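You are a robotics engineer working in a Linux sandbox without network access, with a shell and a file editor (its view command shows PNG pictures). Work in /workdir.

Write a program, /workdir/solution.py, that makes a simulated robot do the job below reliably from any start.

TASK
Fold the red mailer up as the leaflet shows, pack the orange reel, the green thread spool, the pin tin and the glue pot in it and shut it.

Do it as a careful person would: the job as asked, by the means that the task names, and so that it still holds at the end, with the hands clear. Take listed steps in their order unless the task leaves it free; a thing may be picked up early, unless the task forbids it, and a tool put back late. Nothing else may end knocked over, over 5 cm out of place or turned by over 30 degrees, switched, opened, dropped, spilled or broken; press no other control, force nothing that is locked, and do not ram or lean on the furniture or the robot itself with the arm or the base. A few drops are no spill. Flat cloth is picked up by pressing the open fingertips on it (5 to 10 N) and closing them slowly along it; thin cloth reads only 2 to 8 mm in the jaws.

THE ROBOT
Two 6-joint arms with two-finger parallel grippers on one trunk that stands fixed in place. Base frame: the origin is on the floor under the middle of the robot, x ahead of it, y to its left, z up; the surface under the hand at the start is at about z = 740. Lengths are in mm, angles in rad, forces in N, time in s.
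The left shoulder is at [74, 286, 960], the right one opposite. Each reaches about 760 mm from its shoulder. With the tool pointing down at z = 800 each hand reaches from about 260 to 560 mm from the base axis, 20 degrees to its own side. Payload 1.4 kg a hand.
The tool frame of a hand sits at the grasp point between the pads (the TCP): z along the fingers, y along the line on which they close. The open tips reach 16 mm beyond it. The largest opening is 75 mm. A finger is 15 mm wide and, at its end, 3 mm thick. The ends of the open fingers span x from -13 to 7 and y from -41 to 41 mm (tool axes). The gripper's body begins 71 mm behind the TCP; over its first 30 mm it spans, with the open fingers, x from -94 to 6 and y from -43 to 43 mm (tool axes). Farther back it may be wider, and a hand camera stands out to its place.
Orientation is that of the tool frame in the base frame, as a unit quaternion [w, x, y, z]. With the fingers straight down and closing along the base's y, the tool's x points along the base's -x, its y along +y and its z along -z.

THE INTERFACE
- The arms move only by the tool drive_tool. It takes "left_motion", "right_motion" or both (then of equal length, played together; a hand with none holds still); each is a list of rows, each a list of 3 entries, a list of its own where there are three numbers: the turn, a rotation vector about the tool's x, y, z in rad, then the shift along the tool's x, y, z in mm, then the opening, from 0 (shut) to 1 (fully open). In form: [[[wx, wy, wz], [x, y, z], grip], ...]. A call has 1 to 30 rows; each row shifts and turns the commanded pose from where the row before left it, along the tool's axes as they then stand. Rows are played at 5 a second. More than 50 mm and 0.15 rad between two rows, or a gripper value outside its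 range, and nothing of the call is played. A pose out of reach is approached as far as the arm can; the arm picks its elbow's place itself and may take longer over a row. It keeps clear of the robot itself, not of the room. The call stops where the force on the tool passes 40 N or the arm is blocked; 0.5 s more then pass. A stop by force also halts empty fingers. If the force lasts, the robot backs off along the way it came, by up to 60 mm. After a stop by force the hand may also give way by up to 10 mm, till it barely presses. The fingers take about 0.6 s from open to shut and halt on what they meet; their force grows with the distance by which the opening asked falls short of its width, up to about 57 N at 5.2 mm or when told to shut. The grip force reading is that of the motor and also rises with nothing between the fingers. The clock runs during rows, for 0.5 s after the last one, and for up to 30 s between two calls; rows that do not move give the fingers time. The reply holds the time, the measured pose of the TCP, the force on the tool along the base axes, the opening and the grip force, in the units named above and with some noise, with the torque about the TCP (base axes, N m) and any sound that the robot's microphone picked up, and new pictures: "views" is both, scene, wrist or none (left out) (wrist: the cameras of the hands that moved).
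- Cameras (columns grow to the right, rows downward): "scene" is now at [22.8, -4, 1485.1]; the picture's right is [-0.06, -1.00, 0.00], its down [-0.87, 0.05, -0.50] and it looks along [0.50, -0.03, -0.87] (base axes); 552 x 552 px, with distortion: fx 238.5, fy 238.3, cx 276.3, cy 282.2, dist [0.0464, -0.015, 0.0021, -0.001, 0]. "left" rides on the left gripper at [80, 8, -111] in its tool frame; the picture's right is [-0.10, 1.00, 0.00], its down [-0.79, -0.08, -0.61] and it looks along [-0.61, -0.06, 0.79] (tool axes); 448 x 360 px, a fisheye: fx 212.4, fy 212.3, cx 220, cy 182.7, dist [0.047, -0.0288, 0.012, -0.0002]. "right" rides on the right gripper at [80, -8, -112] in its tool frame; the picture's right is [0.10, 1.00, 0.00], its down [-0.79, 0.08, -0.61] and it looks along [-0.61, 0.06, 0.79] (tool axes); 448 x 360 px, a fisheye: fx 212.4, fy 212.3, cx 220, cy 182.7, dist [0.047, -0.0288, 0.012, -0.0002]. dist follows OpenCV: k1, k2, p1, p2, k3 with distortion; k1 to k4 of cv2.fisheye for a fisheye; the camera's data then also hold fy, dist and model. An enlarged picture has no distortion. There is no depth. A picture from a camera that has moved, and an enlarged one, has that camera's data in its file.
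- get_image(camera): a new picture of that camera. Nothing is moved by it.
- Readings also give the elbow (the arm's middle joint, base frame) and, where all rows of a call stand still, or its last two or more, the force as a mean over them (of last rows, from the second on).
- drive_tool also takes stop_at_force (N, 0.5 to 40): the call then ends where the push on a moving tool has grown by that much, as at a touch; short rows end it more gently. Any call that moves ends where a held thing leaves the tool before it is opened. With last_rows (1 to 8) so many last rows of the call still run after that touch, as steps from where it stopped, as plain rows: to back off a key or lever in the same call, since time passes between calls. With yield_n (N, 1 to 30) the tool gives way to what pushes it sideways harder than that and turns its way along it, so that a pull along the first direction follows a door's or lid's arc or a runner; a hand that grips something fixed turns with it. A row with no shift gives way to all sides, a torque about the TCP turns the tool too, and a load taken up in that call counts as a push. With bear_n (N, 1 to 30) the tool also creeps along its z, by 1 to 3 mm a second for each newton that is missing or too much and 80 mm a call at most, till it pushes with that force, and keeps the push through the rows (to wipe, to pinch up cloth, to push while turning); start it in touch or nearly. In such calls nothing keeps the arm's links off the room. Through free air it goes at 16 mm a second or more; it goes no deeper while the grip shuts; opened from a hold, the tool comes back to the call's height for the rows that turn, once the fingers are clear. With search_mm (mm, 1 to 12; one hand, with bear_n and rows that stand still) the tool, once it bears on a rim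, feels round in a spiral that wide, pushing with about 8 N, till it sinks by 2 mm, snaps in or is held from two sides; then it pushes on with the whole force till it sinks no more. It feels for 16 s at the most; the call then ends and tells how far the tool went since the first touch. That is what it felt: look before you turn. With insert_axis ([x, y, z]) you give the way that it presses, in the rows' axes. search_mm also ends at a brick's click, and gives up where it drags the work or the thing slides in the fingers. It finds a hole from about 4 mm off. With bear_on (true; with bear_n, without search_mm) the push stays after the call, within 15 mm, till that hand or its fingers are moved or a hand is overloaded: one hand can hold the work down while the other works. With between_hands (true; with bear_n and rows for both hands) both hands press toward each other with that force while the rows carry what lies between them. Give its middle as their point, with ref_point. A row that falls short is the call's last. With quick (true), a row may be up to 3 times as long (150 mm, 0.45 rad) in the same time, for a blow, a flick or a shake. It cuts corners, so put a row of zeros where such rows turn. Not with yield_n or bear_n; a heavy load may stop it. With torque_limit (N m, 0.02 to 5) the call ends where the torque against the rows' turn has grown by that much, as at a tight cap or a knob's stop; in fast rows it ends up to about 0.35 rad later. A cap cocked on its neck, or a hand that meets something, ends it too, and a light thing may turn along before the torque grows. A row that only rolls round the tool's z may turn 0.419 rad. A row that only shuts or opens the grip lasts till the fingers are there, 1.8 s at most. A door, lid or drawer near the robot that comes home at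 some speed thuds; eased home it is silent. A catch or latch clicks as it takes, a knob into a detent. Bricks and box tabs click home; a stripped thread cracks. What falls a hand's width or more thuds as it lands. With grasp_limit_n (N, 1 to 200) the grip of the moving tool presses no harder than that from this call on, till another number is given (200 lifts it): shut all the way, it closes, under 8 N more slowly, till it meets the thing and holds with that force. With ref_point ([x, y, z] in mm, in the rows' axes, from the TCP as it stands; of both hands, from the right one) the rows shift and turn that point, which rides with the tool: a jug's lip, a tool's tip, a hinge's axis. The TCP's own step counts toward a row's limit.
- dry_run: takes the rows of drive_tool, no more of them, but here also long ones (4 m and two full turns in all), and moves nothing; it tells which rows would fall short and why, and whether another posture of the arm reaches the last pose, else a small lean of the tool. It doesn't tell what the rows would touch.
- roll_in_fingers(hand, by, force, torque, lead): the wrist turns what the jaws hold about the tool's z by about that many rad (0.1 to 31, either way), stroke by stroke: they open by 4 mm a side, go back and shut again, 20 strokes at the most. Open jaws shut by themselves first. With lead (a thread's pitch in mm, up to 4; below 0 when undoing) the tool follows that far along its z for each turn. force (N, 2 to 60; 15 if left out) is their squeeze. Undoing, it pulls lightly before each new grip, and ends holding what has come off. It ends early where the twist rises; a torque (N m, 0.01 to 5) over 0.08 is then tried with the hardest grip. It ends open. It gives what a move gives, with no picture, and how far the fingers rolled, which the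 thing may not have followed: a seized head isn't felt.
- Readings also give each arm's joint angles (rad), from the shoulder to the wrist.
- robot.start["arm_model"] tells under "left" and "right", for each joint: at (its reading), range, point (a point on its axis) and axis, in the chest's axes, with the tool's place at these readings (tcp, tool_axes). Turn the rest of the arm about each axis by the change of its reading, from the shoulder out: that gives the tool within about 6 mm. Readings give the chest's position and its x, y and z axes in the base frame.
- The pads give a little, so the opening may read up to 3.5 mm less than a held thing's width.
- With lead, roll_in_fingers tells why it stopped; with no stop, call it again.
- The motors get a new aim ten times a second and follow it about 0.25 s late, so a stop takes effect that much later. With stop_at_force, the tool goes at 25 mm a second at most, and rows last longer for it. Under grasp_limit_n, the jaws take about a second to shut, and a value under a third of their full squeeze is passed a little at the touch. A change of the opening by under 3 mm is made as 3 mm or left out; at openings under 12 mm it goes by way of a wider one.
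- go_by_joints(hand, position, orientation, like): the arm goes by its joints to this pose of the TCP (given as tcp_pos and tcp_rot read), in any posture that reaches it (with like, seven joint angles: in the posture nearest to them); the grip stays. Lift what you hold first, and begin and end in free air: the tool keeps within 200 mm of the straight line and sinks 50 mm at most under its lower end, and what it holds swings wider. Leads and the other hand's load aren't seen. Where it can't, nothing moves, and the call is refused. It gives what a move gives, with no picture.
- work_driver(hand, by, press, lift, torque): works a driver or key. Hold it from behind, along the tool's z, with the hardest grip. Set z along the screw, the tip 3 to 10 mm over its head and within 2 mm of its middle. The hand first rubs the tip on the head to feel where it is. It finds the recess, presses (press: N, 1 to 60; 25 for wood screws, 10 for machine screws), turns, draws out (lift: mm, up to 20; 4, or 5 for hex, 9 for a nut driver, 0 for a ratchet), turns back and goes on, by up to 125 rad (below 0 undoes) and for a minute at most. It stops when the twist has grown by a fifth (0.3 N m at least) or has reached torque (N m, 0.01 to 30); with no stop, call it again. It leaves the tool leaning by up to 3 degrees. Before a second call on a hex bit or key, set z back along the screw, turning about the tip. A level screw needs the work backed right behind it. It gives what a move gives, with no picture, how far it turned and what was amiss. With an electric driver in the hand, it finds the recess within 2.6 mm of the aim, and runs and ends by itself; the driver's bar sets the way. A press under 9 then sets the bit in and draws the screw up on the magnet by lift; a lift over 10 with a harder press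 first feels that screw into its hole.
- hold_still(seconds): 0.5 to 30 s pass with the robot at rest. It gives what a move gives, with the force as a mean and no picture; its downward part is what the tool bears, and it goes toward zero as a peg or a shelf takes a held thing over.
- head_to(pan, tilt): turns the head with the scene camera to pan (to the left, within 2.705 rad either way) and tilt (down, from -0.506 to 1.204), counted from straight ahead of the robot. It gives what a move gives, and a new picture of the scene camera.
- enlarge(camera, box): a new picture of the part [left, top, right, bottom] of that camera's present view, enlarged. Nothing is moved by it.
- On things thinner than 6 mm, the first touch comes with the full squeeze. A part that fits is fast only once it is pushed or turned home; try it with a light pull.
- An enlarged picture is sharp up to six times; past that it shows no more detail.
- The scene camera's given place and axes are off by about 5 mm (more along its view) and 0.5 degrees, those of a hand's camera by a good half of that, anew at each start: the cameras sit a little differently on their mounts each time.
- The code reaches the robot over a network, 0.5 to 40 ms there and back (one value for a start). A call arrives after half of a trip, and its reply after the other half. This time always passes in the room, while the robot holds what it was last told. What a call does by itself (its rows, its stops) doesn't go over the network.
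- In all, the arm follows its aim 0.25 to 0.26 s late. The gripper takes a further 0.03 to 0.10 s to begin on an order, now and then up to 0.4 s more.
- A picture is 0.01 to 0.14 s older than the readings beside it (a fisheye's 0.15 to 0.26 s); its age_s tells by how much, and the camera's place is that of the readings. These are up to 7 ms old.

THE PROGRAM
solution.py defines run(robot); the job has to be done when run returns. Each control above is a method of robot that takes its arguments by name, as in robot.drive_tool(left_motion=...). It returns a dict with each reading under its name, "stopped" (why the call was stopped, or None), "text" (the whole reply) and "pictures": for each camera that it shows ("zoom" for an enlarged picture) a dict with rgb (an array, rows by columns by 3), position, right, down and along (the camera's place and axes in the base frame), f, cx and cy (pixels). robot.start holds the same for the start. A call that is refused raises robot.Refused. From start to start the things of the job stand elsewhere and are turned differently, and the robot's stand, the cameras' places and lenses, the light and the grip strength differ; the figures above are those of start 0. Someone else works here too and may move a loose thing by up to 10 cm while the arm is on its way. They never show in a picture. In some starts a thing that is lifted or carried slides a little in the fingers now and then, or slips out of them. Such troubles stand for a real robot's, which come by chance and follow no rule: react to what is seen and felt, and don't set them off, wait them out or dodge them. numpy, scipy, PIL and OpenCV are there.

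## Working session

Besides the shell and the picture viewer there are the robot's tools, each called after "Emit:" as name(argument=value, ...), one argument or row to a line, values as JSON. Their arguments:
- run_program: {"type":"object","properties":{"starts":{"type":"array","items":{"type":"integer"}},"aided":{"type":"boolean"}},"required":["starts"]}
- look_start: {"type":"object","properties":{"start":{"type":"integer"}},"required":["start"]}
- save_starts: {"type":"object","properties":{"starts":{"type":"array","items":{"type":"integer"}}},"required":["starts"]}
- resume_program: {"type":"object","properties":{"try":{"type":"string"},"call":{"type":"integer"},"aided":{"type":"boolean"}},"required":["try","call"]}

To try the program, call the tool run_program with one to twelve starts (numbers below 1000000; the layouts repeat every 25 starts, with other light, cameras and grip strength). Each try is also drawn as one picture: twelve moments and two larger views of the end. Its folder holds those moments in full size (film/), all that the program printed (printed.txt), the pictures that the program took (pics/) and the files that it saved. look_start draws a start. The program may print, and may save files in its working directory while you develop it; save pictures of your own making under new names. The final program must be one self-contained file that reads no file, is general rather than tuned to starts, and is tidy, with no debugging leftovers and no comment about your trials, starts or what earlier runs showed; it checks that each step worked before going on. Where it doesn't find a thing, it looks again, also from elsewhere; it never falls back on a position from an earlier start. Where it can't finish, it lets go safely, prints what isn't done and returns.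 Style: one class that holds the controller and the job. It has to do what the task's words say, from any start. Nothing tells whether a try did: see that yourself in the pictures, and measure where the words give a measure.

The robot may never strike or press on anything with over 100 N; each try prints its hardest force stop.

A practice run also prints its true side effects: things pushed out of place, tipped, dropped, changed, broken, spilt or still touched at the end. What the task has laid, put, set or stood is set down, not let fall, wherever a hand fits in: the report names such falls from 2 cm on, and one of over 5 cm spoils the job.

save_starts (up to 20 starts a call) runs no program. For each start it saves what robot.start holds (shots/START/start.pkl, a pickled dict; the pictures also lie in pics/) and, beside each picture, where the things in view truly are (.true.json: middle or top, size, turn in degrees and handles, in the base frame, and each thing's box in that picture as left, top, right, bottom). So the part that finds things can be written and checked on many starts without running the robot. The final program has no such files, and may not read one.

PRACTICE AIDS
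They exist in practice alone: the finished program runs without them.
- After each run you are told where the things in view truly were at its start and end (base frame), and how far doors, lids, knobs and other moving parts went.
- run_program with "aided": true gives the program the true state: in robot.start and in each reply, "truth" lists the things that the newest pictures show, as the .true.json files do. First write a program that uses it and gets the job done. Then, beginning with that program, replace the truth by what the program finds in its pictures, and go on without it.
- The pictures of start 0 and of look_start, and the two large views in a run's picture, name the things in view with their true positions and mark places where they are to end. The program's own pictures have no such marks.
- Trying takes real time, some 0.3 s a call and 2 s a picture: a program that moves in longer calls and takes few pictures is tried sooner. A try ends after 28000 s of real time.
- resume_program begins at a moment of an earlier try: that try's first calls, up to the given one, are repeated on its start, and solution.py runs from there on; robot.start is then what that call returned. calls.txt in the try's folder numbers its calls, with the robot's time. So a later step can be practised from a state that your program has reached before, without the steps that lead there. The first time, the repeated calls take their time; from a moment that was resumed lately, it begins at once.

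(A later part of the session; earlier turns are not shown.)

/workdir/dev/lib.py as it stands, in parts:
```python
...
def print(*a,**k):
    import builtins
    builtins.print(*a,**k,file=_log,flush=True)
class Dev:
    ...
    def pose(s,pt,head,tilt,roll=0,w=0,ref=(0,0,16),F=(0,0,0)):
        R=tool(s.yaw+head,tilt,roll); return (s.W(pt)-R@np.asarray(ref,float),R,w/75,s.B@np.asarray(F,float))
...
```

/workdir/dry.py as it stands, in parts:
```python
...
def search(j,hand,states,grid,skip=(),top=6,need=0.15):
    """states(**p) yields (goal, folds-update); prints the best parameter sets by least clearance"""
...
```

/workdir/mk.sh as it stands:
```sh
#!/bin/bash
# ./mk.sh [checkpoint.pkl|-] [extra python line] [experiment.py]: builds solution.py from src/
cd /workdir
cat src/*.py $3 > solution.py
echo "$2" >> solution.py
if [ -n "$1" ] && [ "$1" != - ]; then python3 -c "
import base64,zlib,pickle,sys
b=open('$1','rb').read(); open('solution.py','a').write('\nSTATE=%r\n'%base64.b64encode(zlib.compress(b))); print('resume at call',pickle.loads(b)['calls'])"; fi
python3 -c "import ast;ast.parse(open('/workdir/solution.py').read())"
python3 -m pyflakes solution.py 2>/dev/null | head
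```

```bash
cd /workdir && grep -n "def checkpoint" -A30 src/*.py | cut -c1-260 | head -70; grep -n "def carry" -A28 src/*.py | cut -c1-200;  grep -n "def beside" -A22 src/*.py | cut -c1-200; grep -n "def retreat" -A26 src/*.py | cut -c1-200; cat src/25_find.py; tail -42 runs/097_start228/log.txt | cut -c1-260
```

```text
src/50_blank.py:66:    def checkpoint(self, name):  #DBG
src/50_blank.py-67-        state = {k: v for k, v in vars(self).items() if k not in ('robot', 'logfile', 'view', 'reply', 'trace')}  #DBG
src/50_blank.py-68-        state['head'] = SimpleNamespace(**{**vars(self.head), 'rgb': np.zeros((len(self.head.rgb), 1, 1), 'u1')})  #DBG
src/50_blank.py-69-        pickle.dump(state, open(f'ck_{name}.pkl', 'wb'))  #DBG
src/50_blank.py-70-
src/50_blank.py-71-    def restore(self):  #DBG
src/50_blank.py-72-        import base64, zlib  #DBG
src/50_blank.py-73-        vars(self).update(pickle.loads(zlib.decompress(base64.b64decode(STATE)))); self.read(self.robot.start); [vars(i).update(upset=False, sizes=d['sizes']) for i, d in zip(self.items, ITEMS)]; globals().get('PATCH', id)(self)  #DBG
src/50_blank.py-74-
src/50_blank.py-75-    def peek(self, tag=''):  #DBG
src/50_blank.py-76-        self.close_up(np.vstack(corners(self.pose, self.folds)), 10); self.log(tag, self.told())  #DBG
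src/50_blank.py-77-
src/50_blank.py-78-    # ---------------------------------------------------------------- sliding the flat blank
src/50_blank.py-79-
src/50_blank.py-80-    def rub(self, press=3.0, **ways):
src/50_blank.py-81-        """Slide fingertips over the table through goals, aiming further each time by what they fell short."""
src/50_blank.py-82-        leads = {hand: np.zeros(3) for hand in ways}
src/50_blank.py-83-        for goals in zip(*ways.values()):
src/50_blank.py-84-            aims = {}
src/50_blank.py-85-            for hand, goal in zip(ways, goals):
src/50_blank.py-86-                way = (goal.point - self.fingertip(hand, goal.finger)) * [1, 1, 0]
src/50_blank.py-87-                push = 0.8 * press * way / (np.linalg.norm(way) + 3) - [0, 0, press]
src/50_blank.py-88-                aims[hand] = self.reaching(hand, goal.point + leads[hand], push)
src/50_blank.py-89-            self.move(10, **aims)
src/50_blank.py-90-            for hand, goal in zip(ways, goals):
src/50_blank.py-91-                lead = leads[hand] + 0.6 * (goal.point - self.fingertip(hand, goal.finger)) * [1, 1, 0]
src/50_blank.py-92-                leads[hand] = lead / max(1, np.linalg.norm(lead) / 30)
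src/50_blank.py-93-
src/50_blank.py-94-    def caging(self, cage, poses):
src/50_blank.py-95-        """The hands' waypoints before and in a cage's notches, for as many poses as suit the arms, and their ease."""
src/50_blank.py-96-        ways, ease = {hand: [] for hand in HANDS}, 1.0
src/60_fold.py:140:    def carry(self, target=LID_AWAY):
src/60_fold.py-141-        """Take the box by its front wall, which sets that upright, and slide it to a pose in one or more grips."""
src/60_fold.py-142-        def grip(pose, roll):
src/60_fold.py-143-            return stop(on_table(pose, [0, -56.5, 30]), pointing(pose[2], 0, roll), 0)
src/60_fold.py-144-
src/60_fold.py-145-        for _ in range(5):
src/60_fold.py-146-            self.survey({'back': 10})
src/60_fold.py-147-            leaning = self.folds['front'] < 75
src/60_fold.py-148-            if not leaning and not off_by(self.pose, target, (15, 20, 5)):
src/60_fold.py-149-                return
src/60_fold.py-150-            wanted = np.r_[target[:2] - self.pose[:2], wrap(target[2] - self.pose[2])]
src/60_fold.py-151-            poses = np.linspace(self.pose, self.pose + wanted, 10)
src/60_fold.py-152-            ways = [list(takewhile(lambda goal: self.posture('left', goal)[1] > 0.1,
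src/60_fold.py-153-                                   (grip(pose, roll) for pose in poses))) for roll in (0, 180)]
src/60_fold.py-154-            way = max(ways, key=len)
src/60_fold.py-155-            if len(way) < 2:
src/60_fold.py-156-                break
src/60_fold.py-157-            over = self.altered(way[0], opening=OPEN if leaning else 50)
src/60_fold.py-158-            self.swing(rest=0, left=self.altered(over, (-30, 170, 60)))
src/60_fold.py-159-            self.move(15, left=self.altered(over, (0, 0, 50)))
src/60_fold.py-160-            self.make_sure()
src/60_fold.py-161-            self.move(15, left=over)
src/60_fold.py-162-            self.move(10, rest=2, left=way[0])
src/60_fold.py-163-            self.where('left', 'gripped'); self.peek()  #DBG
src/60_fold.py-164-            self.pose, self.folds['front'] = poses[len(way) - 1], 90
src/60_fold.py-165-            self.move(10, left=[self.altered(goal, (0, 0, 1)) for goal in way])
src/60_fold.py-166-            self.move(10, left=self.altered(way[-1], opening=30))
src/60_fold.py-167-            self.move(15, rest=0, left=[self.altered(way[-1], (0, 0, 50), opening=30),
src/60_fold.py-168-                                        self.altered(way[-1], (-30, 170, 60), opening=30)])
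src/60_fold.py:4:    def beside(self, hand, out, up, tilt, opening=0.0, finger=0, inward=0.0, lift=0.0, ahead=0.0, roll=90, veer=0,
src/60_fold.py-5-               forward=0.0, lean=0):
src/60_fold.py-6-        """A waypoint in line with the box's edges: out toward the hand's own side, and ahead, of the box's middle.
src/60_fold.py-7-
src/60_fold.py-8-        The hand leans inward, turned forward by veer. With roll 90 its fingers are one behind the other,
src/60_fold.py-9-        the outer one being finger 1; with roll 0 they are side by side.
src/60_fold.py-10-        """
src/60_fold.py-11-        side, axes = SIDE[hand], spin((self.pose[2] + 45) % 90 - 45)
src/60_fold.py-12-        return stop(self.at([0, 0, 0]) + axes @ [ahead, side * out, up],
src/60_fold.py-13-                    axes @ pointing(side * (veer - 90), tilt, -side * roll) @ turn([0, -np.radians(lean), 0]), opening,
src/60_fold.py-14-                    axes @ [forward, -side * inward, lift], side * finger)
src/60_fold.py-15-
src/60_fold.py-16-    def on_arc(self, hand, hinge, angle, radius, tilt, squeeze=0.0, drive=0.0, **options):
src/60_fold.py-17-        """A waypoint on an arc round a hinge (out, up), pushing toward it (squeeze) and along the arc (drive)."""
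src/60_fold.py-18-        cos, sin = np.cos(np.radians(angle)), np.sin(np.radians(angle))
src/60_fold.py-19-        return self.beside(hand, hinge[0] + radius * cos, hinge[1] + radius * sin, tilt,
src/60_fold.py-20-                           inward=squeeze * cos + drive * sin, lift=drive * cos - squeeze * sin, **options)
src/60_fold.py-21-
src/60_fold.py-22-    def polar(self, hand, hinge, finger=0):
src/60_fold.py-23-        """Angle and radius of a fingertip about a hinge (out, up)."""
src/60_fold.py-24-        side, axes = SIDE[hand], spin((self.pose[2] + 45) % 90 - 45)
src/60_fold.py-25-        _, out, up = axes.T @ (self.fingertip(hand, side * finger) - self.at([0, 0, 0])) * [1, side, 1] - [0, *hinge]
src/60_fold.py-26-        return np.degrees(np.arctan2(up, out)), np.hypot(out, up)
src/50_blank.py:47:    def retreat(self):
src/50_blank.py-48-        """After a setback: set down what is held, let go and stand back with both hands."""
src/50_blank.py-49-        for hand in HANDS * 3:
src/50_blank.py-50-            arm = self.arms[hand]
src/50_blank.py-51-            try:
src/50_blank.py-52-                if self.load and self.load.hand == hand:
src/50_blank.py-53-                    self.put_back()
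src/50_blank.py-54-                if np.linalg.norm(self.fingertip(hand) - self.parked(hand).point) > 30:
src/50_blank.py-55-                    if arm.width > 1:
src/50_blank.py-56-                        self.grip(hand, OPEN)
src/50_blank.py-57-                    self.withdraw(hand)
src/50_blank.py-58-            except SETBACKS:
src/50_blank.py-59-                self.log('!! in retreat')  #DBG
src/50_blank.py-60-                continue
src/50_blank.py-61-
src/50_blank.py-62-    def where(self, hand, tag=''):  #DBG
src/50_blank.py-63-        a = self.arms[hand]; B = spin(self.pose[2]).T; p = self.fingertip(hand, a.goal.finger)  #DBG
src/50_blank.py-64-        self.log(tag, hand[0], B @ (p - self.at([0, 0, 0])), 'e', B @ (p - a.goal.point), 'F', B @ a.force, 'w', a.width, *(['dq', np.round(1000 * (a.q - a.asked)).astype(int)] if n
src/50_blank.py-65-
src/50_blank.py-66-    def checkpoint(self, name):  #DBG
src/50_blank.py-67-        state = {k: v for k, v in vars(self).items() if k not in ('robot', 'logfile', 'view', 'reply', 'trace')}  #DBG
src/50_blank.py-68-        state['head'] = SimpleNamespace(**{**vars(self.head), 'rgb': np.zeros((len(self.head.rgb), 1, 1), 'u1')})  #DBG
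src/50_blank.py-69-        pickle.dump(state, open(f'ck_{name}.pkl', 'wb'))  #DBG
src/50_blank.py-70-
src/50_blank.py-71-    def restore(self):  #DBG
src/50_blank.py-72-        import base64, zlib  #DBG
src/50_blank.py-73-        vars(self).update(pickle.loads(zlib.decompress(base64.b64decode(STATE)))); self.read(self.robot.start); [vars(i).update(upset=False, sizes=d['sizes']) for i, d in zip(self.i


def table_grid(middle, half, spacing, height=0.0):
    """Points of a level grid; its columns run along x and its rows along y."""
    x, y = (np.arange(centre - size, centre + size, spacing) for centre, size in zip(middle, half))
    return np.stack(np.meshgrid(x, y, [TABLE + height]), -1)[:, :, 0]


def laid_on(grid, view, mask):
    return (sample(mask.astype('f4'), project(view, grid)) > 0.5).astype('u1')


def shape_of(view, size, centre, yaw, whole):
    """The outline that a round or an oblong thing, or just its top's label, casts on the level of its middle."""
    angles = np.radians(np.arange(0, 360, 15))
    plan = np.column_stack([np.cos(angles), np.sin(angles), 0 * angles])
    plan = (plan if size[0] == size[1] else np.sign(plan.round(3))) * size * (0.5 if whole else 0.43)
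    points = np.vstack([plan @ spin(yaw).T + centre + [0, 0, end * size[2] / 2] for end in (1, -1)[:1 + whole]])
    points -= view.place
    return cv2.convexHull((view.place + points * (centre[2] - view.place[2]) / points[:, 2:])[:, :2].astype('f4'))


def likeness(first, second):
    shared = cv2.intersectConvexConvex(first, second)[0]
    return shared / (cv2.contourArea(first) + cv2.contourArea(second) - shared)


def centroid(polygon):
    moments = cv2.moments(polygon)
    return np.array([moments['m10'], moments['m01']]) / moments['m00']


def spot_item(view, item, size, middle, half, spacing):
    """The patch of an item's colour, lying on table or card, that is most like it: likeness, centre and yaw."""
    grid = table_grid(middle, half, spacing, size[2] / 2)
    mask = laid_on(grid, view, cv2.inRange(view.tones, item.least, item.most) * ~view.card > 0)
    mask = cv2.morphologyEx(mask, cv2.MORPH_OPEN, np.ones((3, 3), 'u1'))
    mask = cv2.morphologyEx(mask, cv2.MORPH_CLOSE, np.ones((2 * int(4.5 / spacing) + 1,) * 2, 'u1'))
    _, labels, stats, _ = cv2.connectedComponentsWithStats(mask)
    areas = stats[:, cv2.CC_STAT_AREA] * spacing ** 2
    ground = (view.table | view.card).astype('f4')
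    found = [(0.0, None, 0.0)]
    for label in 1 + np.flatnonzero(np.abs(np.log(areas[1:] / (size[0] * size[1]))) < 1.4):
        outline = cv2.convexHull(grid[labels == label][:, :2].astype('f4'))
        seen = np.r_[centroid(outline), grid[0, 0, 2]]
        around = np.concatenate([seen + scale * np.insert(outline - seen[:2], 2, 0, -1) for scale in (1.5, 1.8)])
        if areas[label] < 0.6 * cv2.contourArea(outline) or sample(ground, project(view, around)).mean() < 0.35:
            continue
        for whole in (True, False):
            centre = seen + [*(seen[:2] - centroid(shape_of(view, size, seen, 0, whole))), 0]
            found += [(likeness(outline, shape_of(view, size, centre, yaw, whole)) - 0.05 * (not whole), centre, yaw)
                      for yaw in ([0] if size[0] == size[1] else range(-90, 90, 2))]
    return max(found, key=itemgetter(0))
#707 set [434.0, 21.0, 756.0] r [-18.9  31.8  10. ] e [ 1.1 -2.2  0. ] F [ 3.9 -5.1  3.2] w 42.2
#712 survey [412.2   0.5 -90.4] {'back': 89} 0 0 0.089 | true [410.0, 2.0] -90.0 t0 
#712 spot glue pot 0.8 (array([441.5,  19.8]), 'err', array([ 7.5, -1.2]), '')
#718 shoved| true [411.0, 2.0] -90.0 t0 bw=89 leiw=90 lebe=90 frw=90 leow=90 lewt=89 lefre=90 riw=91 rbe=90 r [-19.4  29.   11.4] e [ 1.2 -1.6  1. ] F [ 7.  -4.2  2.6] w 0.0
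#719  | true [411.0, 2.0] -90.0 t0 bw=89 leiw=90 lebe=90 frw=90 leow=90 lewt=89 lefre=90 riw=91 rbe=90
#724 survey [412.7   0.2 -90.3] {'back': 89} 0 0 0.092 | true [411.0, 2.0] -90.0 t0 
#724 spot glue pot 0.83 (array([444.9,  43.8]), 'err', array([ 8.9, -1.2]), '')
#724 == pot | true [411.0, 2.0] -90.0 t0 
#725 survey [412.7   0.2 -90.3] {'back': 89} 0 0 0.09 | true [411.0, 2.0] -90.0 t0 
#725 spot green thread spool 0.0 None
#726 spot green thread spool 0.72 (array([485.5, 431.4]), 'err', array([ 1.5, -2.6]), '')
#726 pack green thread spool {'heading': 15, 'turned': 15, 'tilt': 33, 'past': 4, 'width': 34, 'ease': np.float64(25.0)}
#729 hand sees 0.76 [3.6 6.4 0. ]
#732 pick l [-434.    72.5    6.7] e [ 0.9 -2.  -2.3] F [0.7 0.1 3.1] w 74.5
#733 width 32.3 51.1
#736 survey [412.7   0.2 -90.3] {} 0 0 0.094 | true [411.0, 2.0] -90.0 t0 lefre=90 lewt=89 leow=90 leiw=90 lebe=90 leliw=91 frw=90 bw=89 tfl=29
#738 entry| true [411.0, 2.0] -90.0 t0 frw=90 leiw=90 lefre=90 leow=90 lewt=89 bw=89 lebe=90 riw=91 rfre=90 row=90 l [-23.7 -13.2  13.1] e [-2.7 -3.2 -2.9] F [-3.6 -5.8  2.3] w 32.3
#740  | true [411.0, 2.0] -90.0 t0 frw=90 leiw=90 lefre=90 leow=90 bw=89 lewt=89 lebe=90 riw=91 rfre=90 row=90
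#740 set [397.0, 22.0, 756.0] l [-20.9 -10.3   9.6] e [ 0.1 -0.3 -0.4] F [ 1.4 -0.8  4.1] w 32.3
#745 survey [412.6   0.2 -90.3] {'back': 89} 0 0 0.118 | true [411.0, 2.0] -90.0 t0 
#745 spot green thread spool 0.87 (array([400.6,  20.2]), 'err', array([ 3.6, -1.8]), '')
#745 == spool | true [411.0, 2.0] -90.0 t0 
#746 survey [412.7   0.2 -90.3] {'back': 89} 0 0 0.118 | true [411.0, 2.0] -90.0 t0 
#747 survey [412.8   0.2 -90.2] {'lid': -1, 'flap': 36} 0 0 0.116 | true [411.0, 2.0] -90.0 t0 
#752 stop| true [411.0, 2.0] -90.0 t0 bw=89 lebe=90 leliw=91 leiw=90 lewt=89 leow=90 rbe=90 rliw=89 riw=91 l [-0.5 64.  39.6] e [-0.3  0.7 -2.2] F [ 1.2 10.9 -4.2] w 0.0
#758 edge| true [411.0, 2.0] -90.0 t0 bw=89 tfl=78 li=4 lebe=90 leliw=91 leiw=90 lewt=89 leow=90 rbe=90 rliw=89 r [ -0.8   8.1 181.6] e [-0.8 -4.4 -2.6] F [0.1 0.4 6.1] w 61.6
#759 62| true [411.0, 2.0] -90.0 t0 bw=90 tfl=88 li=10 lebe=90 leliw=91 leiw=90 lewt=89 leow=90 rbe=90 rliw=89 r [ -0.5  -5.8 166.4] e [-0.5 -6.2 -4.3] F [-1.3  0.8  0. ] w 61.6
#760 62| true [411.0, 2.0] -90.0 t0 bw=91 tfl=89 li=16 lebe=90 leliw=91 leiw=90 lewt=89 leow=90 rbe=90 rliw=89 r [ -1.2 -18.9 156.7] e [-1.4 -2.8 -2.1] F [-0.2  1.3 -0.9] w 61.6
#761 62| true [411.0, 2.0] -90.0 t0 bw=91 tfl=88 li=27 lebe=90 leiw=90 leliw=91 lewt=89 rbe=90 leow=90 riw=91 r [ -1.4 -35.2 142.6] e [-2.2 -0.3  2.1] F [ 5.4 -2.2  3. ] w 61.9
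#762 62| true [411.0, 2.0] -90.0 t0 bw=91 tfl=92 li=36 lebe=90 leiw=90 leliw=91 lewt=89 rbe=90 leow=90 rliw=89 r [ -0.4 -44.3 124.8] e [-1.9  1.1  4.6] F [ 4.5 -5.2  2. ] w 61.9
#763 56| true [413.0, 2.0] -90.0 t0 tfl=98 bw=91 li=40 lebe=90 leliw=91 leiw=90 lewt=89 rbe=90 leow=90 rliw=89 r [ -0.4 -43.5 112.7] e [-2.1  0.   3.4] F [-1.  -2.1  5.8] w 54.7
#764 47| true [413.0, 2.0] -90.0 t0 tfl=110 bw=91 li=40 lebe=90 leliw=91 leiw=90 lewt=89 rliw=89 rbe=90 leow=90 r [ -1.2 -36.2 109.5] e [-3.1  0.4  5.8] F [-1.9 -2.9  6.3] w 46.7
#765 43| true [414.0, 2.0] -90.0 t0 tfl=110 bw=91 li=51 frw=90 lebe=90 leliw=91 rliw=89 leiw=90 lewt=89 rbe=90 r [  0.3 -40.9  94.5] e [-2.2  0.2  4.2] F [ 0.7 -2.   6. ] w 44.1
#766 43| true [414.0, 2.0] -90.0 t0 tfl=104 bw=91 li=61 frw=90 lebe=90 leliw=91 rliw=89 leiw=90 lewt=89 rbe=90 r [  2.9 -49.3  78.1] e [ 0.5 -4.7 -0.2] F [-5.1  2.1  0.1] w 44.1
#767 43| true [414.0, 2.0] -90.0 t0 tfl=104 bw=91 li=66 frw=90 lebe=90 leliw=91 rliw=89 leiw=90 lewt=89 rbe=90 r [  2.5 -50.4  68. ] e [ 1.6 -5.3 -2. ] F [-0.2 -2.2  4.9] w 44.1
#768 44| true [414.0, 2.0] -90.0 t0 tfl=104 bw=91 frw=90 li=71 lebe=90 rliw=89 leliw=91 leiw=90 lewt=89 rbe=90 r [  2.6 -50.7  58.3] e [ 2.9 -3.8 -1.2] F [-1.5 -2.2  5.7] w 43.7
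#769  | true [414.0, 2.0] -90.0 t0 tfl=104 bw=91 frw=90 li=71 lebe=90 rliw=89 leliw=91 leiw=90 lewt=89 rbe=90
#770 | true [407.0, 0.0] -88.0 t0 tfl=103 bw=91 frw=89 li=69 lebe=90 leliw=91 rliw=89 leiw=90 lewt=89 lefre=90 r [-15.8 -29.2  91.4] e [-3.8 -3.7  0.2] F [-0.3  1.6 -2.5] w 64.6
#771 | true [407.0, 0.0] -88.0 t0 frw=89 tfl=88 bw=91 li=91 lebe=90 rfre=90 leliw=91 rliw=89 lefre=90 riw=91 r [ -9.1 -40.3  56.1] e [ 2.9 -9.4 -8.2] F [0.2 0.  9.4] w 65.0 dq [  6 -57 -29 -67  37 -24]
#776 survey [408.1  -1.8 -88.3] {'lid': 167} 0 0 0.055 | true [407.0, 0.0] -88.0 t0 
#778 survey [409.3  -3.4 -88.5] {'lid': 116, 'flap': 90} 0 0 0.049 | true [407.0, 0.0] -88.0 t0 rwt=88 rbe=90 row=90 rliw=89 riw=91 rfre=90 li=91 bw=91 tfl=88 frw=89
#779 == shut | true [407.0, 0.0] -88.0 t0 
```

```bash
cd /workdir && cat > tin.py <<'E'
import glob,re,numpy as np,sys
np.set_printoptions(precision=1,suppress=True,linewidth=220)
num=lambda s:[float(x) for x in re.findall(r'-?\d+\.?\d*(?:e-?\d+)?',s.replace('float64',''))]
for f in sorted(sum((glob.glob(f'runs/{r}*/log.txt') for r in sys.argv[1:]),[])):
    out=[];hand=''
    for l in open(f):
        if ' survey ' in l and 'true' in l: pose=num(l.split('true')[1])[:3]
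        if 'hand sees' in l: hs=num(l.split('hand sees')[1])
        if ' spot pin tin' in l or ' spot orange' in l: s=num(l.split(' spot ')[1])
        if ' set [' in l: st=num(l.split('set')[1])[:2]; hand=re.search(r'\] ([lr]) \[',l)[1]
        m=re.match(r'#\d+ == (tin|reel) ',l)
        if m and len(s)>4:
            a=np.radians(pose[2]); B=np.array([[np.cos(a),np.sin(a)],[-np.sin(a),np.cos(a)]])
            out.append(f"{m[1]} {hand} set {B@(np.array(st)-pose[:2])} true {B@(np.array(s[1:3])-s[3:5]-pose[:2])} seen {B@(np.array(s[1:3])-pose[:2])} hs {np.array(hs[1:3])}")
    print(f[5:17],' | '.join(out))
E
python3 tin.py 087 092 097; ./mk.sh - "LAST='cal'"
```

```text
087_start103 tin r set [ 15. -27.] true [ 41. -28.] seen [ 41.3 -19.2] hs [-0.6 -0.8] | reel l set [11.5 26.2] true [42.5 27.7] seen [42.9 36.6] hs [9.6 2. ]
087_start104 tin r set [ 14. -26.] true [ 41. -28.] seen [ 42.3 -21.2] hs [ 2.4 -3.6] | reel l set [14. 27.] true [43. 27.] seen [44.9 34.2] hs [8.9 3.6]
087_start113 tin r set [ 15.4 -24.7] true [ 43.4 -24.2] seen [ 43.3 -17.9] hs [ 1.2 -3.3] | reel l set [14.5 26.3] true [42.5 28.7] seen [43.4 36.1] hs [8.9 3.5]
087_start206 tin r set [ 14.5 -28.3] true [ 41.5 -30.7] seen [ 42.1 -22.2] hs [ 2.6 -2.5] | reel l set [12.5 25.8] true [39.5 27.3] seen [41.5 34.6] hs [10.6  2.6]
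087_start207 tin r set [ 14. -26.] true [ 42. -26.] seen [ 43.8 -19.3] hs [ 3.7 -1.1] | reel l set [13. 27.] true [41. 28.] seen [42.9 35.2] hs [11.8  3.6]
087_start208 
087_start209 tin r set [ 12.5 -27.2] true [ 39.5 -28.7] seen [ 40.3 -20.7] hs [ 0.8 -1.7] | reel l set [12.5 27.8] true [41.5 28.3] seen [43.5 33.7] hs [12.2  1.3]
087_start210 tin r set [  3.5 -25.9] true [ 40.5 -28.3] seen [ 40.  -19.3] hs [-1.   0.9] | reel l set [13.5 27.2] true [41.5 27.7] seen [41.6 36.8] hs [10.5  1.7]
087_start211 tin r set [ 14.5 -27.3] true [ 45.5 -27.8] seen [ 46.3 -20.9] hs [0.9 2.4] | reel l set [13.5 26.8] true [41.5 28.3] seen [43.2 35. ] hs [6.6 3.9]
087_start214 tin r set [ 14. -28.] true [ 42. -29.] seen [ 41.7 -20.2] hs [-1.4 -3.2] | reel l set [11. 27.] true [40. 28.] seen [39.9 35.4] hs [9.7 3.8]
087_start215 tin r set [  9. -29.] true [ 42. -32.] seen [ 42.4 -21.6] hs [ 1.3 -3.8] | reel l set [10. 27.] true [40. 28.] seen [41.3 36. ] hs [11.3  2.9]
087_start216 tin r set [ 12.5 -27.8] true [ 41.5 -29.3] seen [ 42.7 -21. ] hs [ 0.2 -1.7] | reel l set [10.1 27.4] true [41.  28.4] seen [42.2 36.1] hs [ 8.8 -2.5]
092_start208 tin r set [ 11. -27.] true [ 42. -29.] seen [ 41.1 -19.9] hs [-2.5 -2. ] | reel l set [10. 28.] true [40. 28.] seen [39.7 36.3] hs [6.3 2. ]
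092_start214 tin r set [ 16.5 -27.3] true [ 42.5 -28.7] seen [ 41.9 -19.5] hs [-0.3 -2.7] | reel l set [15.5 28.7] true [42.5 28.3] seen [42.6 36.2] hs [5.4 3.3]
092_start217 tin r set [ 16. -26.] true [ 44. -27.] seen [ 44.3 -18.5] hs [ 4.9 -2.4] | reel l set [14. 26.] true [44. 28.] seen [46.1 36.3] hs [3.6 3.9]
092_start218 tin r set [ 17.4 -23.7] true [ 45.4 -22.2] seen [ 46.  -17.3] hs [ 2.2 -0.3] | reel l set [10.5 27.2] true [39.5 27.7] seen [40.3 35.8] hs [16.1 -0.6]
092_start219 tin r set [ 11.5 -28.2] true [ 39.5 -29.7] seen [ 40.3 -21.8] hs [0.9 0.9] | reel l set [11. 28.] true [41. 28.] seen [42.5 35.5] hs [15.5  4.4]
092_start220 tin r set [ 13. -25.] true [ 43. -25.] seen [ 42.9 -18. ] hs [-0.  -1.8] | reel l set [11. 27.] true [41. 28.] seen [41.1 36.4] hs [6.  3.5]
092_start221 tin r set [ 13. -29.] true [ 41. -31.] seen [ 40.8 -21.7] hs [1.2 0.8] | reel l set [12. 27.] true [40. 28.] seen [40.7 35.3] hs [13.6  0.5]
092_start222 tin r set [ 16.2 -23.6] true [ 44.2 -24.6] seen [ 44.5 -18.9] hs [ 4.1 -2.5] | reel l set [12.9 26.6] true [43.  28.5] seen [42.5 31.3] hs [ 8.5 -0.1]
092_start223 tin r set [ 13.5 -26.2] true [ 42.5 -29.7] seen [ 43.1 -21.3] hs [ 0.8 -0.8] | reel l set [12. 27.] true [41. 28.] seen [42.3 35.3] hs [11.7  5.4]
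092_start225 tin r set [  6.9 -47.8] true [46.6 -6.1] seen [46.9  3.2] hs [ 6.5 -3.8] | reel l set [ 2.3 42. ] true [39.5 27.7] seen [38.5 33.3] hs [8.9 2.8]
092_start226 tin r set [ 14. -24.] true [ 44. -24.] seen [ 44.6 -19.7] hs [ 3.4 -1.2] | reel l set [11. 26.] true [41. 28.] seen [43.  33.4] hs [17.1  4.8]
092_start227 tin r set [ 12. -27.] true [ 42. -29.] seen [ 40.6 -19.8] hs [-2.1 -2.4] | reel l set [11. 27.] true [41. 28.] seen [41.1 36.2] hs [12.9  3.5]
097_start228 tin r set [ 15. -27.] true [ 42. -29.] seen [ 43.2 -20.1] hs [ 1.3 -3.2] | reel l set [13. 24.] true [43. 28.] seen [45.2 36.6] hs [11.4  5. ]
097_start229 tin r set [ 14. -28.] true [ 41. -31.] seen [ 41.7 -21.3] hs [ 0.6 -2.2] | reel l set [11. 26.] true [41. 27.] seen [42.5 35.3] hs [6.4 2.9]
097_start231 tin r set [ 14. -27.] true [ 43. -28.] seen [ 43.7 -20. ] hs [ 2.5 -3.2] | reel l set [10.5 27.2] true [39.5 28.7] seen [40.6 37.1] hs [10.6  2.2]
097_start232 tin r set [ 14.4 -23.8] true [ 43.4 -24.2] seen [ 44.6 -18.1] hs [ 1.7 -2.1] | reel l set [15.5 27.3] true [43.5 27.8] seen [46.2 35.5] hs [10.7  4.7]
097_start233 tin r set [ 13. -23.] true [ 43. -23.] seen [ 44.5 -18.5] hs [2.  0.2] | reel l set [ 9.5 27.2] true [42.5 27.7] seen [44.2 34.7] hs [9.2 3. ]
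097_start235 tin r set [  9. -28.] true [ 42. -30.] seen [ 41.8 -21.3] hs [-2.1 -1.9] | reel l set [12. 24.] true [42. 28.] seen [42.2 36. ] hs [13.5  3.9]
097_start236 tin r set [ 14. -29.] true [ 44. -30.] seen [ 43.5 -20.8] hs [1.5 2.3] | reel l set [14. 26.] true [44. 28.] seen [43.9 35.7] hs [12.1  3.9]
097_start237 tin r set [ 17. -27.] true [ 42. -30.] seen [ 41.3 -23. ] hs [4.7 0.3] | reel l set [13. 27.] true [39. 28.] seen [39.7 34.3] hs [15.3  1.7]
097_start238 tin r set [ 13.4 -23.8] true [ 42.4 -22.3] seen [ 42.8 -17.8] hs [-1.2 -0.7] | reel l set [13.5 28.2] true [41.5 28.7] seen [42.2 36. ] hs [9.3 2.1]
097_start239 tin r set [ 13.5 -27.8] true [ 43.5 -29.2] seen [ 43.  -21.1] hs [ 1.1 -3.5] | reel l set [12.5 27.2] true [39.5 27.7] seen [40.7 35.3] hs [3.9 3.3]
097_start240 tin r set [ 11. -25.] true [ 42. -26.] seen [ 41.2 -20.1] hs [ 0.6 -4. ] | reel l set [12. 28.] true [41. 29.] seen [40.5 35.4] hs [9.3 2.1]
097_start243 tin r set [ 17. -26.] true [ 45. -27.] seen [ 46.2 -19.8] hs [ 4.  -2.6] | reel l set [15. 27.] true [43. 28.] seen [44.3 35.4] hs [13.8  1.6]
```

Emit:
run_program(
  starts=[316],
  aided=true,
)

```text
start 316: the program ran to its end; ended at 73 s after 45 calls; force stops 0; side effects: none; picture: runs/103_start316/film.png
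truly, at the start (base frame, mm): red mailer middle [407.0, 78.0, 741.0], turned -111.0 degrees; orange reel middle [297.0, 398.0, 748.0], turned 172.0 degrees; red mailer inside top [411.0, 77.0, 743.0], turned -111.0 degrees; green thread spool middle [435.0, 336.0, 753.0], turned 124.0 degrees; pin tin middle [534.0, -257.0, 748.0], turned -82.0 degrees; glue pot middle [448.0, -187.0, 753.0], turned -139.0 degrees; red mailer right front ear middle [287.0, 1.0, 741.0], turned to -0.0 degrees (shut 90.0, open 0.0); red mailer right wall top middle [351.0, -67.0, 741.0], turned to 0.0 degrees (shut 90.0, open 0.0); red mailer right inner wall middle [340.0, -97.0, 741.0], turned to 0.0 degrees (shut 90.0, open 0.0); red mailer right outer wall middle [363.0, -37.0, 741.0], turned to -0.0 degrees (shut 90.0, open 0.0); red mailer front wall middle [327.0, 109.0, 741.0], turned to 0.0 degrees (shut 90.0, open 0.0); red mailer right back ear middle [445.0, -59.0, 741.0], turned to 0.0 degrees (shut 90.0, open 0.0); red mailer left front ear middle [369.0, 216.0, 741.0], turned to -0.0 degrees (shut 90.0, open 0.0); red mailer left outer wall middle [451.0, 193.0, 741.0], turned to -0.0 degrees (shut 90.0, open 0.0); red mailer left wall top middle [463.0, 224.0, 741.0], turned to 0.0 degrees (shut 90.0, open 0.0); red mailer back wall middle [487.0, 48.0, 741.0], turned to -0.0 degrees (shut 90.0, open 0.0)
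truly, at the end (base frame, mm): red mailer middle [407.0, 78.0, 741.0], turned -111.0 degrees; orange reel middle [297.0, 398.0, 748.0], turned 172.0 degrees; red mailer inside top [411.0, 77.0, 743.0], turned -111.0 degrees; green thread spool middle [435.0, 336.0, 753.0], turned 124.0 degrees; pin tin middle [534.0, -257.0, 748.0], turned -82.0 degrees; glue pot middle [448.0, -187.0, 753.0], turned -139.0 degrees; red mailer left front ear middle [369.0, 216.0, 741.0], turned to -0.0 degrees (shut 90.0, open 0.0); red mailer left inner wall middle [474.0, 254.0, 741.0], turned to 0.0 degrees (shut 90.0, open 0.0); red mailer left wall top middle [463.0, 224.0, 741.0], turned to 0.0 degrees (shut 90.0, open 0.0); red mailer left outer wall middle [451.0, 193.0, 741.0], turned to -0.0 degrees (shut 90.0, open 0.0); leaflet middle [699.0, 395.0, 873.0], turned -106.0 degrees
truly, parts that move: red mailer right front ear turns from 90 (shut) to 0 (open) degrees: -0 at the start, -0 to -0 on the way, -0 at the end; red mailer right wall top turns from 90 (shut) to 0 (open) degrees: 0 at the start, 0 to 0 on the way, 0 at the end; red mailer right inner wall turns from 90 (shut) to 0 (open) degrees: 0 at the start, 0 to 0 on the way, 0 at the end; red mailer right outer wall turns from 90 (shut) to 0 (open) degrees: -0 at the start, -0 to -0 on the way, -0 at the end; red mailer front wall turns from 90 (shut) to 0 (open) degrees: 0 at the start, 0 to 0 on the way, 0 at the end; red mailer right back ear turns from 90 (shut) to 0 (open) degrees: 0 at the start, 0 to 0 on the way, 0 at the end; red mailer left front ear turns from 90 (shut) to 0 (open) degrees: -0 at the start, -0 to -0 on the way, -0 at the end; red mailer left outer wall turns from 90 (shut) to 0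 (open) degrees: -0 at the start, -0 to -0 on the way, -0 at the end
```

```bash
cd /workdir && cat lib.py | head -40; cat runs/102_start316/pics/746_right.json; echo; grep -h "survey.*'lid'.*'flap'" runs/09[278]*/log.txt | grep -v "'lid': -\?[0-9]," | cut -c1-200 | tail -40; tail -50 runs/098_start237/log.txt | cut -c1-230
```

```text
import json,glob
def load(png):
    from PIL import Image
    p=json.load(open(png[:-4]+'.json')); p['rgb']=np.array(Image.open(png).convert('RGB')); return camera(p)
def truth(s):
    return {t['name']:t for f in glob.glob(f'shots/{s}/pics/*.true.json') for t in (lambda d:d if isinstance(d,list) else d['things'])(json.load(open(f)))}
def shot(run, call):
    """picture of the last enlarge at or before call"""
    import os
    d=sorted(glob.glob(f'/workdir/runs/{run}*'))[0]
    L=[l.split() for l in open(d+'/calls.txt')]
    L=[l for l in L if l and l[0].isdigit()]
    zs=sorted([f for f in glob.glob(d+'/pics/*.png') if not os.path.basename(f).startswith('000')],key=lambda f:int(os.path.basename(f).split('_')[0]))
    en=[int(l[0]) for l in L if l[3] in ('enlarge','get_image','head_to')]
    en=en[len(en)-len(zs):]
    k=max(i for i,c in enumerate(en) if c<=call)
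    return zs[k]
def ck(run,name):
    import pickle
    return pickle.load(open(sorted(glob.glob(f'/workdir/runs/{run}*/ck_{name}.pkl'),key=len)[0],'rb'))
{"position": [380.0, -252.0, 919.9], "right": [-0.126, 0.7154, 0.6872], "down": [0.8092, -0.3266, 0.4884], "along": [0.5738, 0.6176, -0.5379], "f": 212.4, "cx": 220.0, "cy": 182.7, "fy": 212.3, "dist": [0.047, -0.0288, 0.012, -0.0002], "model": "fisheye", "age_s": 0.213}
#863 survey [406.2  -4.5 -87.8] {'lid': 142, 'flap': 90} 212 0.87 0.098 | true [407.0, -1.0] -88.0 t0 rwt=88 rbe=90 row=90 riw=92 rliw=93 rfre=90 li=91 bw=91 tfl=88 frw=89
#832 survey [404.4  -8.8 -86.2] {'lid': 146, 'flap': 90} 198 0.81 0.083 | true [404.0, -6.0] -86.0 t0 rwt=87 rbe=90 row=90 riw=92 rliw=92 rfre=90 li=91 bw=91 tfl=88 frw=89
#779 survey [419.2 -16.2 -88.5] {'lid': 117, 'flap': 90} 224 0.89 0.038 | true [416.0, -14.0] -88.0 t0 rwt=89 rbe=90 row=90 riw=90 rliw=92 rfre=90 li=91 bw=91 tfl=88 frw=89
#842 survey [423.2  -1.  -87.5] {'lid': 116, 'flap': 94} 236 0.91 0.041 | true [421.0, 0.0] -87.0 t0 rwt=90 rbe=90 row=90 riw=90 rliw=92 rfre=90 li=91 bw=91 tfl=88 frw=89
#729 survey [414.5   3.4 -87.4] {'lid': 114, 'flap': 90} 212 0.83 0.026 | true [412.0, 3.0] -87.0 t0 rwt=90 rbe=90 row=90 riw=89 rliw=91 rfre=90 li=91 bw=91 tfl=88 frw=89
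#773 survey [421.9   0.4 -88.1] {'lid': 111, 'flap': 90} 219 0.9 0.032 | true [419.0, 3.0] -88.0 t0 rwt=89 rbe=90 row=90 riw=90 rliw=93 rfre=90 li=91 bw=91 tfl=88 frw=89
#775 survey [410.   -8.  -86.5] {'lid': 143, 'flap': 91} 196 0.83 0.088 | true [411.0, -5.0] -87.0 t0 rwt=89 rbe=90 row=90 riw=90 rliw=93 rfre=90 li=91 bw=91 tfl=88 frw=89
#712 survey [417.8   3.1 -86.1] {'lid': 115, 'flap': 90} 238 0.93 0.04 | true [417.0, 3.0] -86.0 t0 rwt=87 rbe=90 row=90 riw=92 rliw=92 rfre=90 li=91 bw=91 tfl=88 frw=89
#777 survey [410.1  -3.8 -85.6] {'lid': 116, 'flap': 94} 225 0.89 0.046 | true [410.0, -1.0] -85.0 t0 rwt=88 rbe=90 row=90 riw=91 rliw=91 rfre=90 li=91 bw=91 tfl=88 frw=89
#942 survey [334.  -96.8 -70.6] {'lid': 28, 'flap': 90} 107 0.74 0.034 | true [363.0, -78.0] -69.0 t0 rbe=90 rliw=88 rwt=89 row=90 riw=90 rfre=90 bw=91 li=35 tfl=67 frw=91
#982 survey [ 325.  -130.   -65.3] {'lid': 35, 'flap': 90} 101 0.93 0.09 | true [340.0, -119.0] -49.0 t0 rbe=90 rwt=89 row=90 rliw=88 riw=90 rfre=90 bw=91 li=35 tfl=70 frw=91
#1013 survey [ 327.3 -130.3  -52.5] {'lid': 33, 'flap': 90} 74 0.81 0.027 | true [340.0, -119.0] -49.0 t0 rbe=90 rwt=89 row=90 rliw=88 riw=90 rfre=90 bw=91 li=35 tfl=70 frw=91
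#1057 survey [ 318.1 -132.5  -63.7] {'lid': 34, 'flap': 90} 100 0.93 0.094 | true [335.0, -122.0] -49.0 t0 rbe=90 rwt=89 row=90 rliw=88 riw=90 rfre=90 bw=91 li=35 tfl=70 frw=91
#823 survey [411.3  -4.  -87.8] {'lid': 113, 'flap': 90} 217 0.89 0.036 | true [411.0, -3.0] -88.0 t0 rwt=88 rbe=90 row=90 riw=91 rliw=90 rfre=90 li=91 bw=91 tfl=88 frw=89
#808 survey [404.3 -10.  -86.9] {'lid': 120, 'flap': 94} 233 0.94 0.051 | true [404.0, -9.0] -87.0 t0 rwt=88 rbe=90 row=90 riw=91 rliw=94 rfre=90 li=91 bw=91 tfl=88 frw=89
#778 survey [409.3  -3.4 -88.5] {'lid': 116, 'flap': 90} 0 0 0.049 | true [407.0, 0.0] -88.0 t0 rwt=88 rbe=90 row=90 rliw=89 riw=91 rfre=90 li=91 bw=91 tfl=88 frw=89
#772 survey [407.6  -7.4 -84.2] {'lid': 115, 'flap': 90} 0 0 0.055 | true [406.0, -3.0] -84.0 t0 rwt=89 rbe=90 row=90 riw=91 rliw=91 rfre=90 li=91 bw=91 tfl=88 frw=89
#737 survey [403.  -16.2 -88.3] {'lid': 115, 'flap': 90} 0 0 0.059 | true [403.0, -12.0] -88.0 t0 rwt=87 rbe=90 row=90 riw=92 rliw=91 rfre=90 li=91 bw=91 tfl=88 frw=89
#738 survey [402.8 -15.1 -88.5] {'lid': 117, 'flap': 90} 0 0 0.047 | true [402.0, -11.0] -88.0 t0 rwt=89 rbe=90 row=90 rliw=90 riw=90 rfre=90 li=91 bw=91 tfl=88 frw=89
#762 survey [409.3 -11.  -89.2] {'lid': 115, 'flap': 92} 0 0 0.052 | true [409.0, -5.0] -89.0 t0 rwt=90 rbe=90 row=90 riw=90 rliw=91 rfre=90 li=91 bw=91 tfl=88 frw=89
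#733 survey [397.3  -9.8 -85.9] {'lid': 117, 'flap': 90} 0 0 0.05 | true [397.0, -8.0] -86.0 t0 rwt=89 rbe=90 row=90 riw=90 rliw=92 rfre=90 li=91 bw=91 tfl=88 frw=89
#775 survey [405.9 -10.7 -86.9] {'lid': 125, 'flap': 106} 0 0 0.058 | true [404.0, -8.0] -87.0 t0 rwt=88 rbe=90 row=90 riw=91 rliw=91 rfre=90 li=91 bw=91 tfl=88 frw=89
#742 survey [419.7   0.3 -84.3] {'lid': 81, 'flap': 86} 0 0 0.019 | true [415.0, -1.0] -85.0 t0 rwt=89 rbe=90 row=90 rliw=92 riw=90 rfre=90 li=84 bw=89 tfl=94 frw=89
#779 survey [417.7  -1.6 -84.1] {'lid': 82, 'flap': 86} 0 0 0.02 | true [414.0, -1.0] -84.0 t0 rwt=89 rbe=90 row=90 rliw=92 riw=90 rfre=90 li=84 bw=90 tfl=95 frw=89
#816 survey [411.9  -1.1 -83.8] {'lid': 81, 'flap': 87} 0 0 0.019 | true [410.0, -1.0] -84.0 t0 rwt=89 rbe=90 row=90 rliw=92 riw=90 rfre=90 li=84 bw=90 tfl=95 frw=90
#847 survey [392.5 -13.2 -80.8] {'lid': 85, 'flap': 85} 0 0 0.025 | true [390.0, -14.0] -81.0 t0 rwt=89 rbe=90 row=90 riw=90 rliw=92 rfre=90 li=92 bw=91 tfl=88 frw=89
#767 survey [419.   -5.8 -87.8] {'lid': 117, 'flap': 90} 0 0 0.048 | true [418.0, -3.0] -87.0 t0 rwt=88 rbe=90 row=90 riw=91 rliw=90 rfre=90 li=91 bw=91 tfl=88 frw=89
#907 survey [406.6  -8.2 -87.6] {'lid': 116, 'flap': 90} 0 0 0.05 | true [406.0, -5.0] -88.0 t0 rwt=89 rbe=90 row=90 riw=90 rliw=91 rfre=90 li=91 bw=91 tfl=88 frw=89
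#760 survey [401.4 -10.5 -87. ] {'lid': 119, 'flap': 91} 0 0 0.073 | true [403.0, -5.0] -88.0 t0 rwt=88 rbe=90 row=90 riw=91 rliw=91 rfre=90 li=91 bw=91 tfl=88 frw=89
#744 survey [396.4 -17.8 -86.6] {'lid': 110, 'flap': 90} 0 0 0.044 | true [394.0, -16.0] -86.0 t0 rwt=89 rbe=90 row=90 rliw=89 riw=90 rfre=90 li=91 bw=91 tfl=88 frw=89
#742 survey [417.1   0.8 -85.6] {'lid': 85, 'flap': 85} 0 0 0.03 | true [415.0, 1.0] -86.0 t0 rwt=89 rbe=90 row=90 riw=90 rliw=92 rfre=90 li=91 bw=91 tfl=88 frw=89
#710 survey [418.    5.  -89.1] {'back': 90} 0 0 0.115 | true [418.0, 5.0] -90.0 t0 
#711 survey [418.    5.  -89.1] {'lid': -4, 'flap': 50} 0 0 0.116 | true [418.0, 5.0] -90.0 t0 
#716 stop| true [418.0, 5.0] -90.0 t0 bw=89 lebe=90 leiw=89 lewt=90 leliw=91 leow=90 rbe=90 riw=90 rliw=92 l [-0.7 65.6 39.4] e [-0.5  2.8 -3.2] F [ 0.8 12.1 -3. ] w 0.0
#722 edge| true [418.0, 5.0] -89.0 t0 bw=90 tfl=78 li=6 lebe=90 leiw=89 leliw=91 lewt=90 leow=90 rbe=90 rliw=92 r [ -0.2  11.4 177.4] e [-0.2 -1.  -6.8] F [-0.2  0.9  6.2] w 61.8
#723 62| true [418.0, 5.0] -89.0 t0 bw=91 tfl=81 li=10 lebe=90 leiw=89 leliw=91 lewt=90 leow=90 rbe=90 riw=90 r [ -0.8   2.1 171.8] e [-0.8  1.7  1. ] F [1.3 0.1 0.5] w 61.5
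#724 62| true [418.0, 5.0] -89.0 t0 bw=91 tfl=82 li=20 lebe=90 leiw=89 leliw=91 lewt=90 leow=90 rbe=90 riw=90 r [ -1.  -17.  159.4] e [-1.4  3.4  3.2] F [ 0.7 -0.9  2. ] w 61.5
#725 62| true [418.0, 5.0] -89.0 t0 bw=91 tfl=84 li=34 lebe=90 leiw=89 leliw=91 lewt=90 leow=90 rbe=90 riw=90 r [ -0.3 -36.4 139.1] e [-1.3  3.   2.5] F [ 4.4 -3.5  3.1] w 61.8
#726 62| true [421.0, 5.0] -89.0 t0 bw=91 tfl=81 li=46 lebe=90 leiw=89 leliw=91 lewt=90 leow=90 rbe=90 rliw=92 r [ -1.2 -48.2 119.2] e [-2.3  0.7  1.2] F [ 4.5 -5.7  2.7] w 62.0
#727 56| true [422.0, 5.0] -89.0 t0 bw=91 tfl=92 li=50 lebe=90 leliw=91 leiw=89 lewt=90 frw=90 leow=90 rbe=90 r [ -0.8 -48.2 106.7] e [-2.6 -5.2 -3.3] F [ 3.7 -7.9  3.5] w 56.0
#728 47| true [423.0, 6.0] -89.0 t0 tfl=116 bw=91 li=42 lebe=90 leliw=91 rliw=92 leiw=89 lewt=90 frw=90 rbe=90 r [ -0.9 -34.2 104.3] e [-3.2 -2.5 -3. ] F [ 4.4 -7.5  2.4] w 47.0
#729 43| true [423.0, 6.0] -89.0 t0 tfl=120 bw=91 li=45 lebe=90 leliw=91 frw=90 rliw=92 leiw=89 lewt=90 rbe=90 r [ -2.3 -32.7  98.9] e [-5.   1.4  2.4] F [-1.2 -2.5  4.9] w 44.0
#730 43| true [423.0, 5.0] -89.0 t0 tfl=124 bw=91 li=52 frw=90 lebe=90 leliw=91 rliw=92 leiw=89 lewt=90 leow=90 r [ -0.9 -33.4  87. ] e [-4.8  7.4  4.7] F [-4.7  2.4  0.7] w 41.0 dq [ -1  15 -23  -5 -36  -9]
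#731 43| true [423.0, 4.0] -88.0 t0 tfl=119 bw=91 li=57 frw=90 lebe=90 leliw=91 rliw=92 leiw=89 lewt=90 leow=90 r [  1.9 -40.   76.2] e [-2.5  7.8  6.6] F [-0.3 -0.5  4.8] w 44.2 dq [ -3 -35 -24   5 -34 -10]
#732 44| true [422.0, 3.0] -88.0 t0 tfl=113 bw=91 li=68 frw=90 lebe=90 leliw=91 rliw=92 leiw=89 lewt=90 leow=90 r [  1.5 -46.1  60.3] e [-1.9  7.5  5.4] F [-0.7 -1.4  4. ] w 44.2 dq [  1 -28 -24   6 -25  -8]
#733  | true [422.0, 3.0] -88.0 t0 tfl=113 bw=91 li=68 frw=90 lebe=90 leliw=91 rliw=92 leiw=89 lewt=90 leow=90
#734 | true [415.0, 1.0] -86.0 t0 tfl=103 bw=91 frw=89 li=70 lebe=90 leliw=91 rliw=92 leiw=89 lefre=90 lewt=90 r [-13.3 -27.6  89. ] e [-1.3 -2.1 -2.1] F [ 0.6 -0.  -2. ] w 64.2
#735 | true [415.0, 1.0] -86.0 t0 frw=89 tfl=88 bw=91 li=91 lebe=90 rfre=90 lefre=90 leliw=91 rliw=92 leiw=89 r [ -8.9 -34.7  56.9] e [ 3.1 -3.8 -7.4] F [-0.5  0.4  9.9] w 64.5
#740 survey [414.5   1.1 -85.5] {'lid': 104} 0 0 0.041 | true [415.0, 1.0] -86.0 t0 
#742 survey [417.1   0.8 -85.6] {'lid': 85, 'flap': 85} 0 0 0.03 | true [415.0, 1.0] -86.0 t0 rwt=89 rbe=90 row=90 riw=90 rliw=92 rfre=90 li=91 bw=91 tfl=88 frw=89
#743 == shut | true [415.0, 1.0] -86.0 t0 
```

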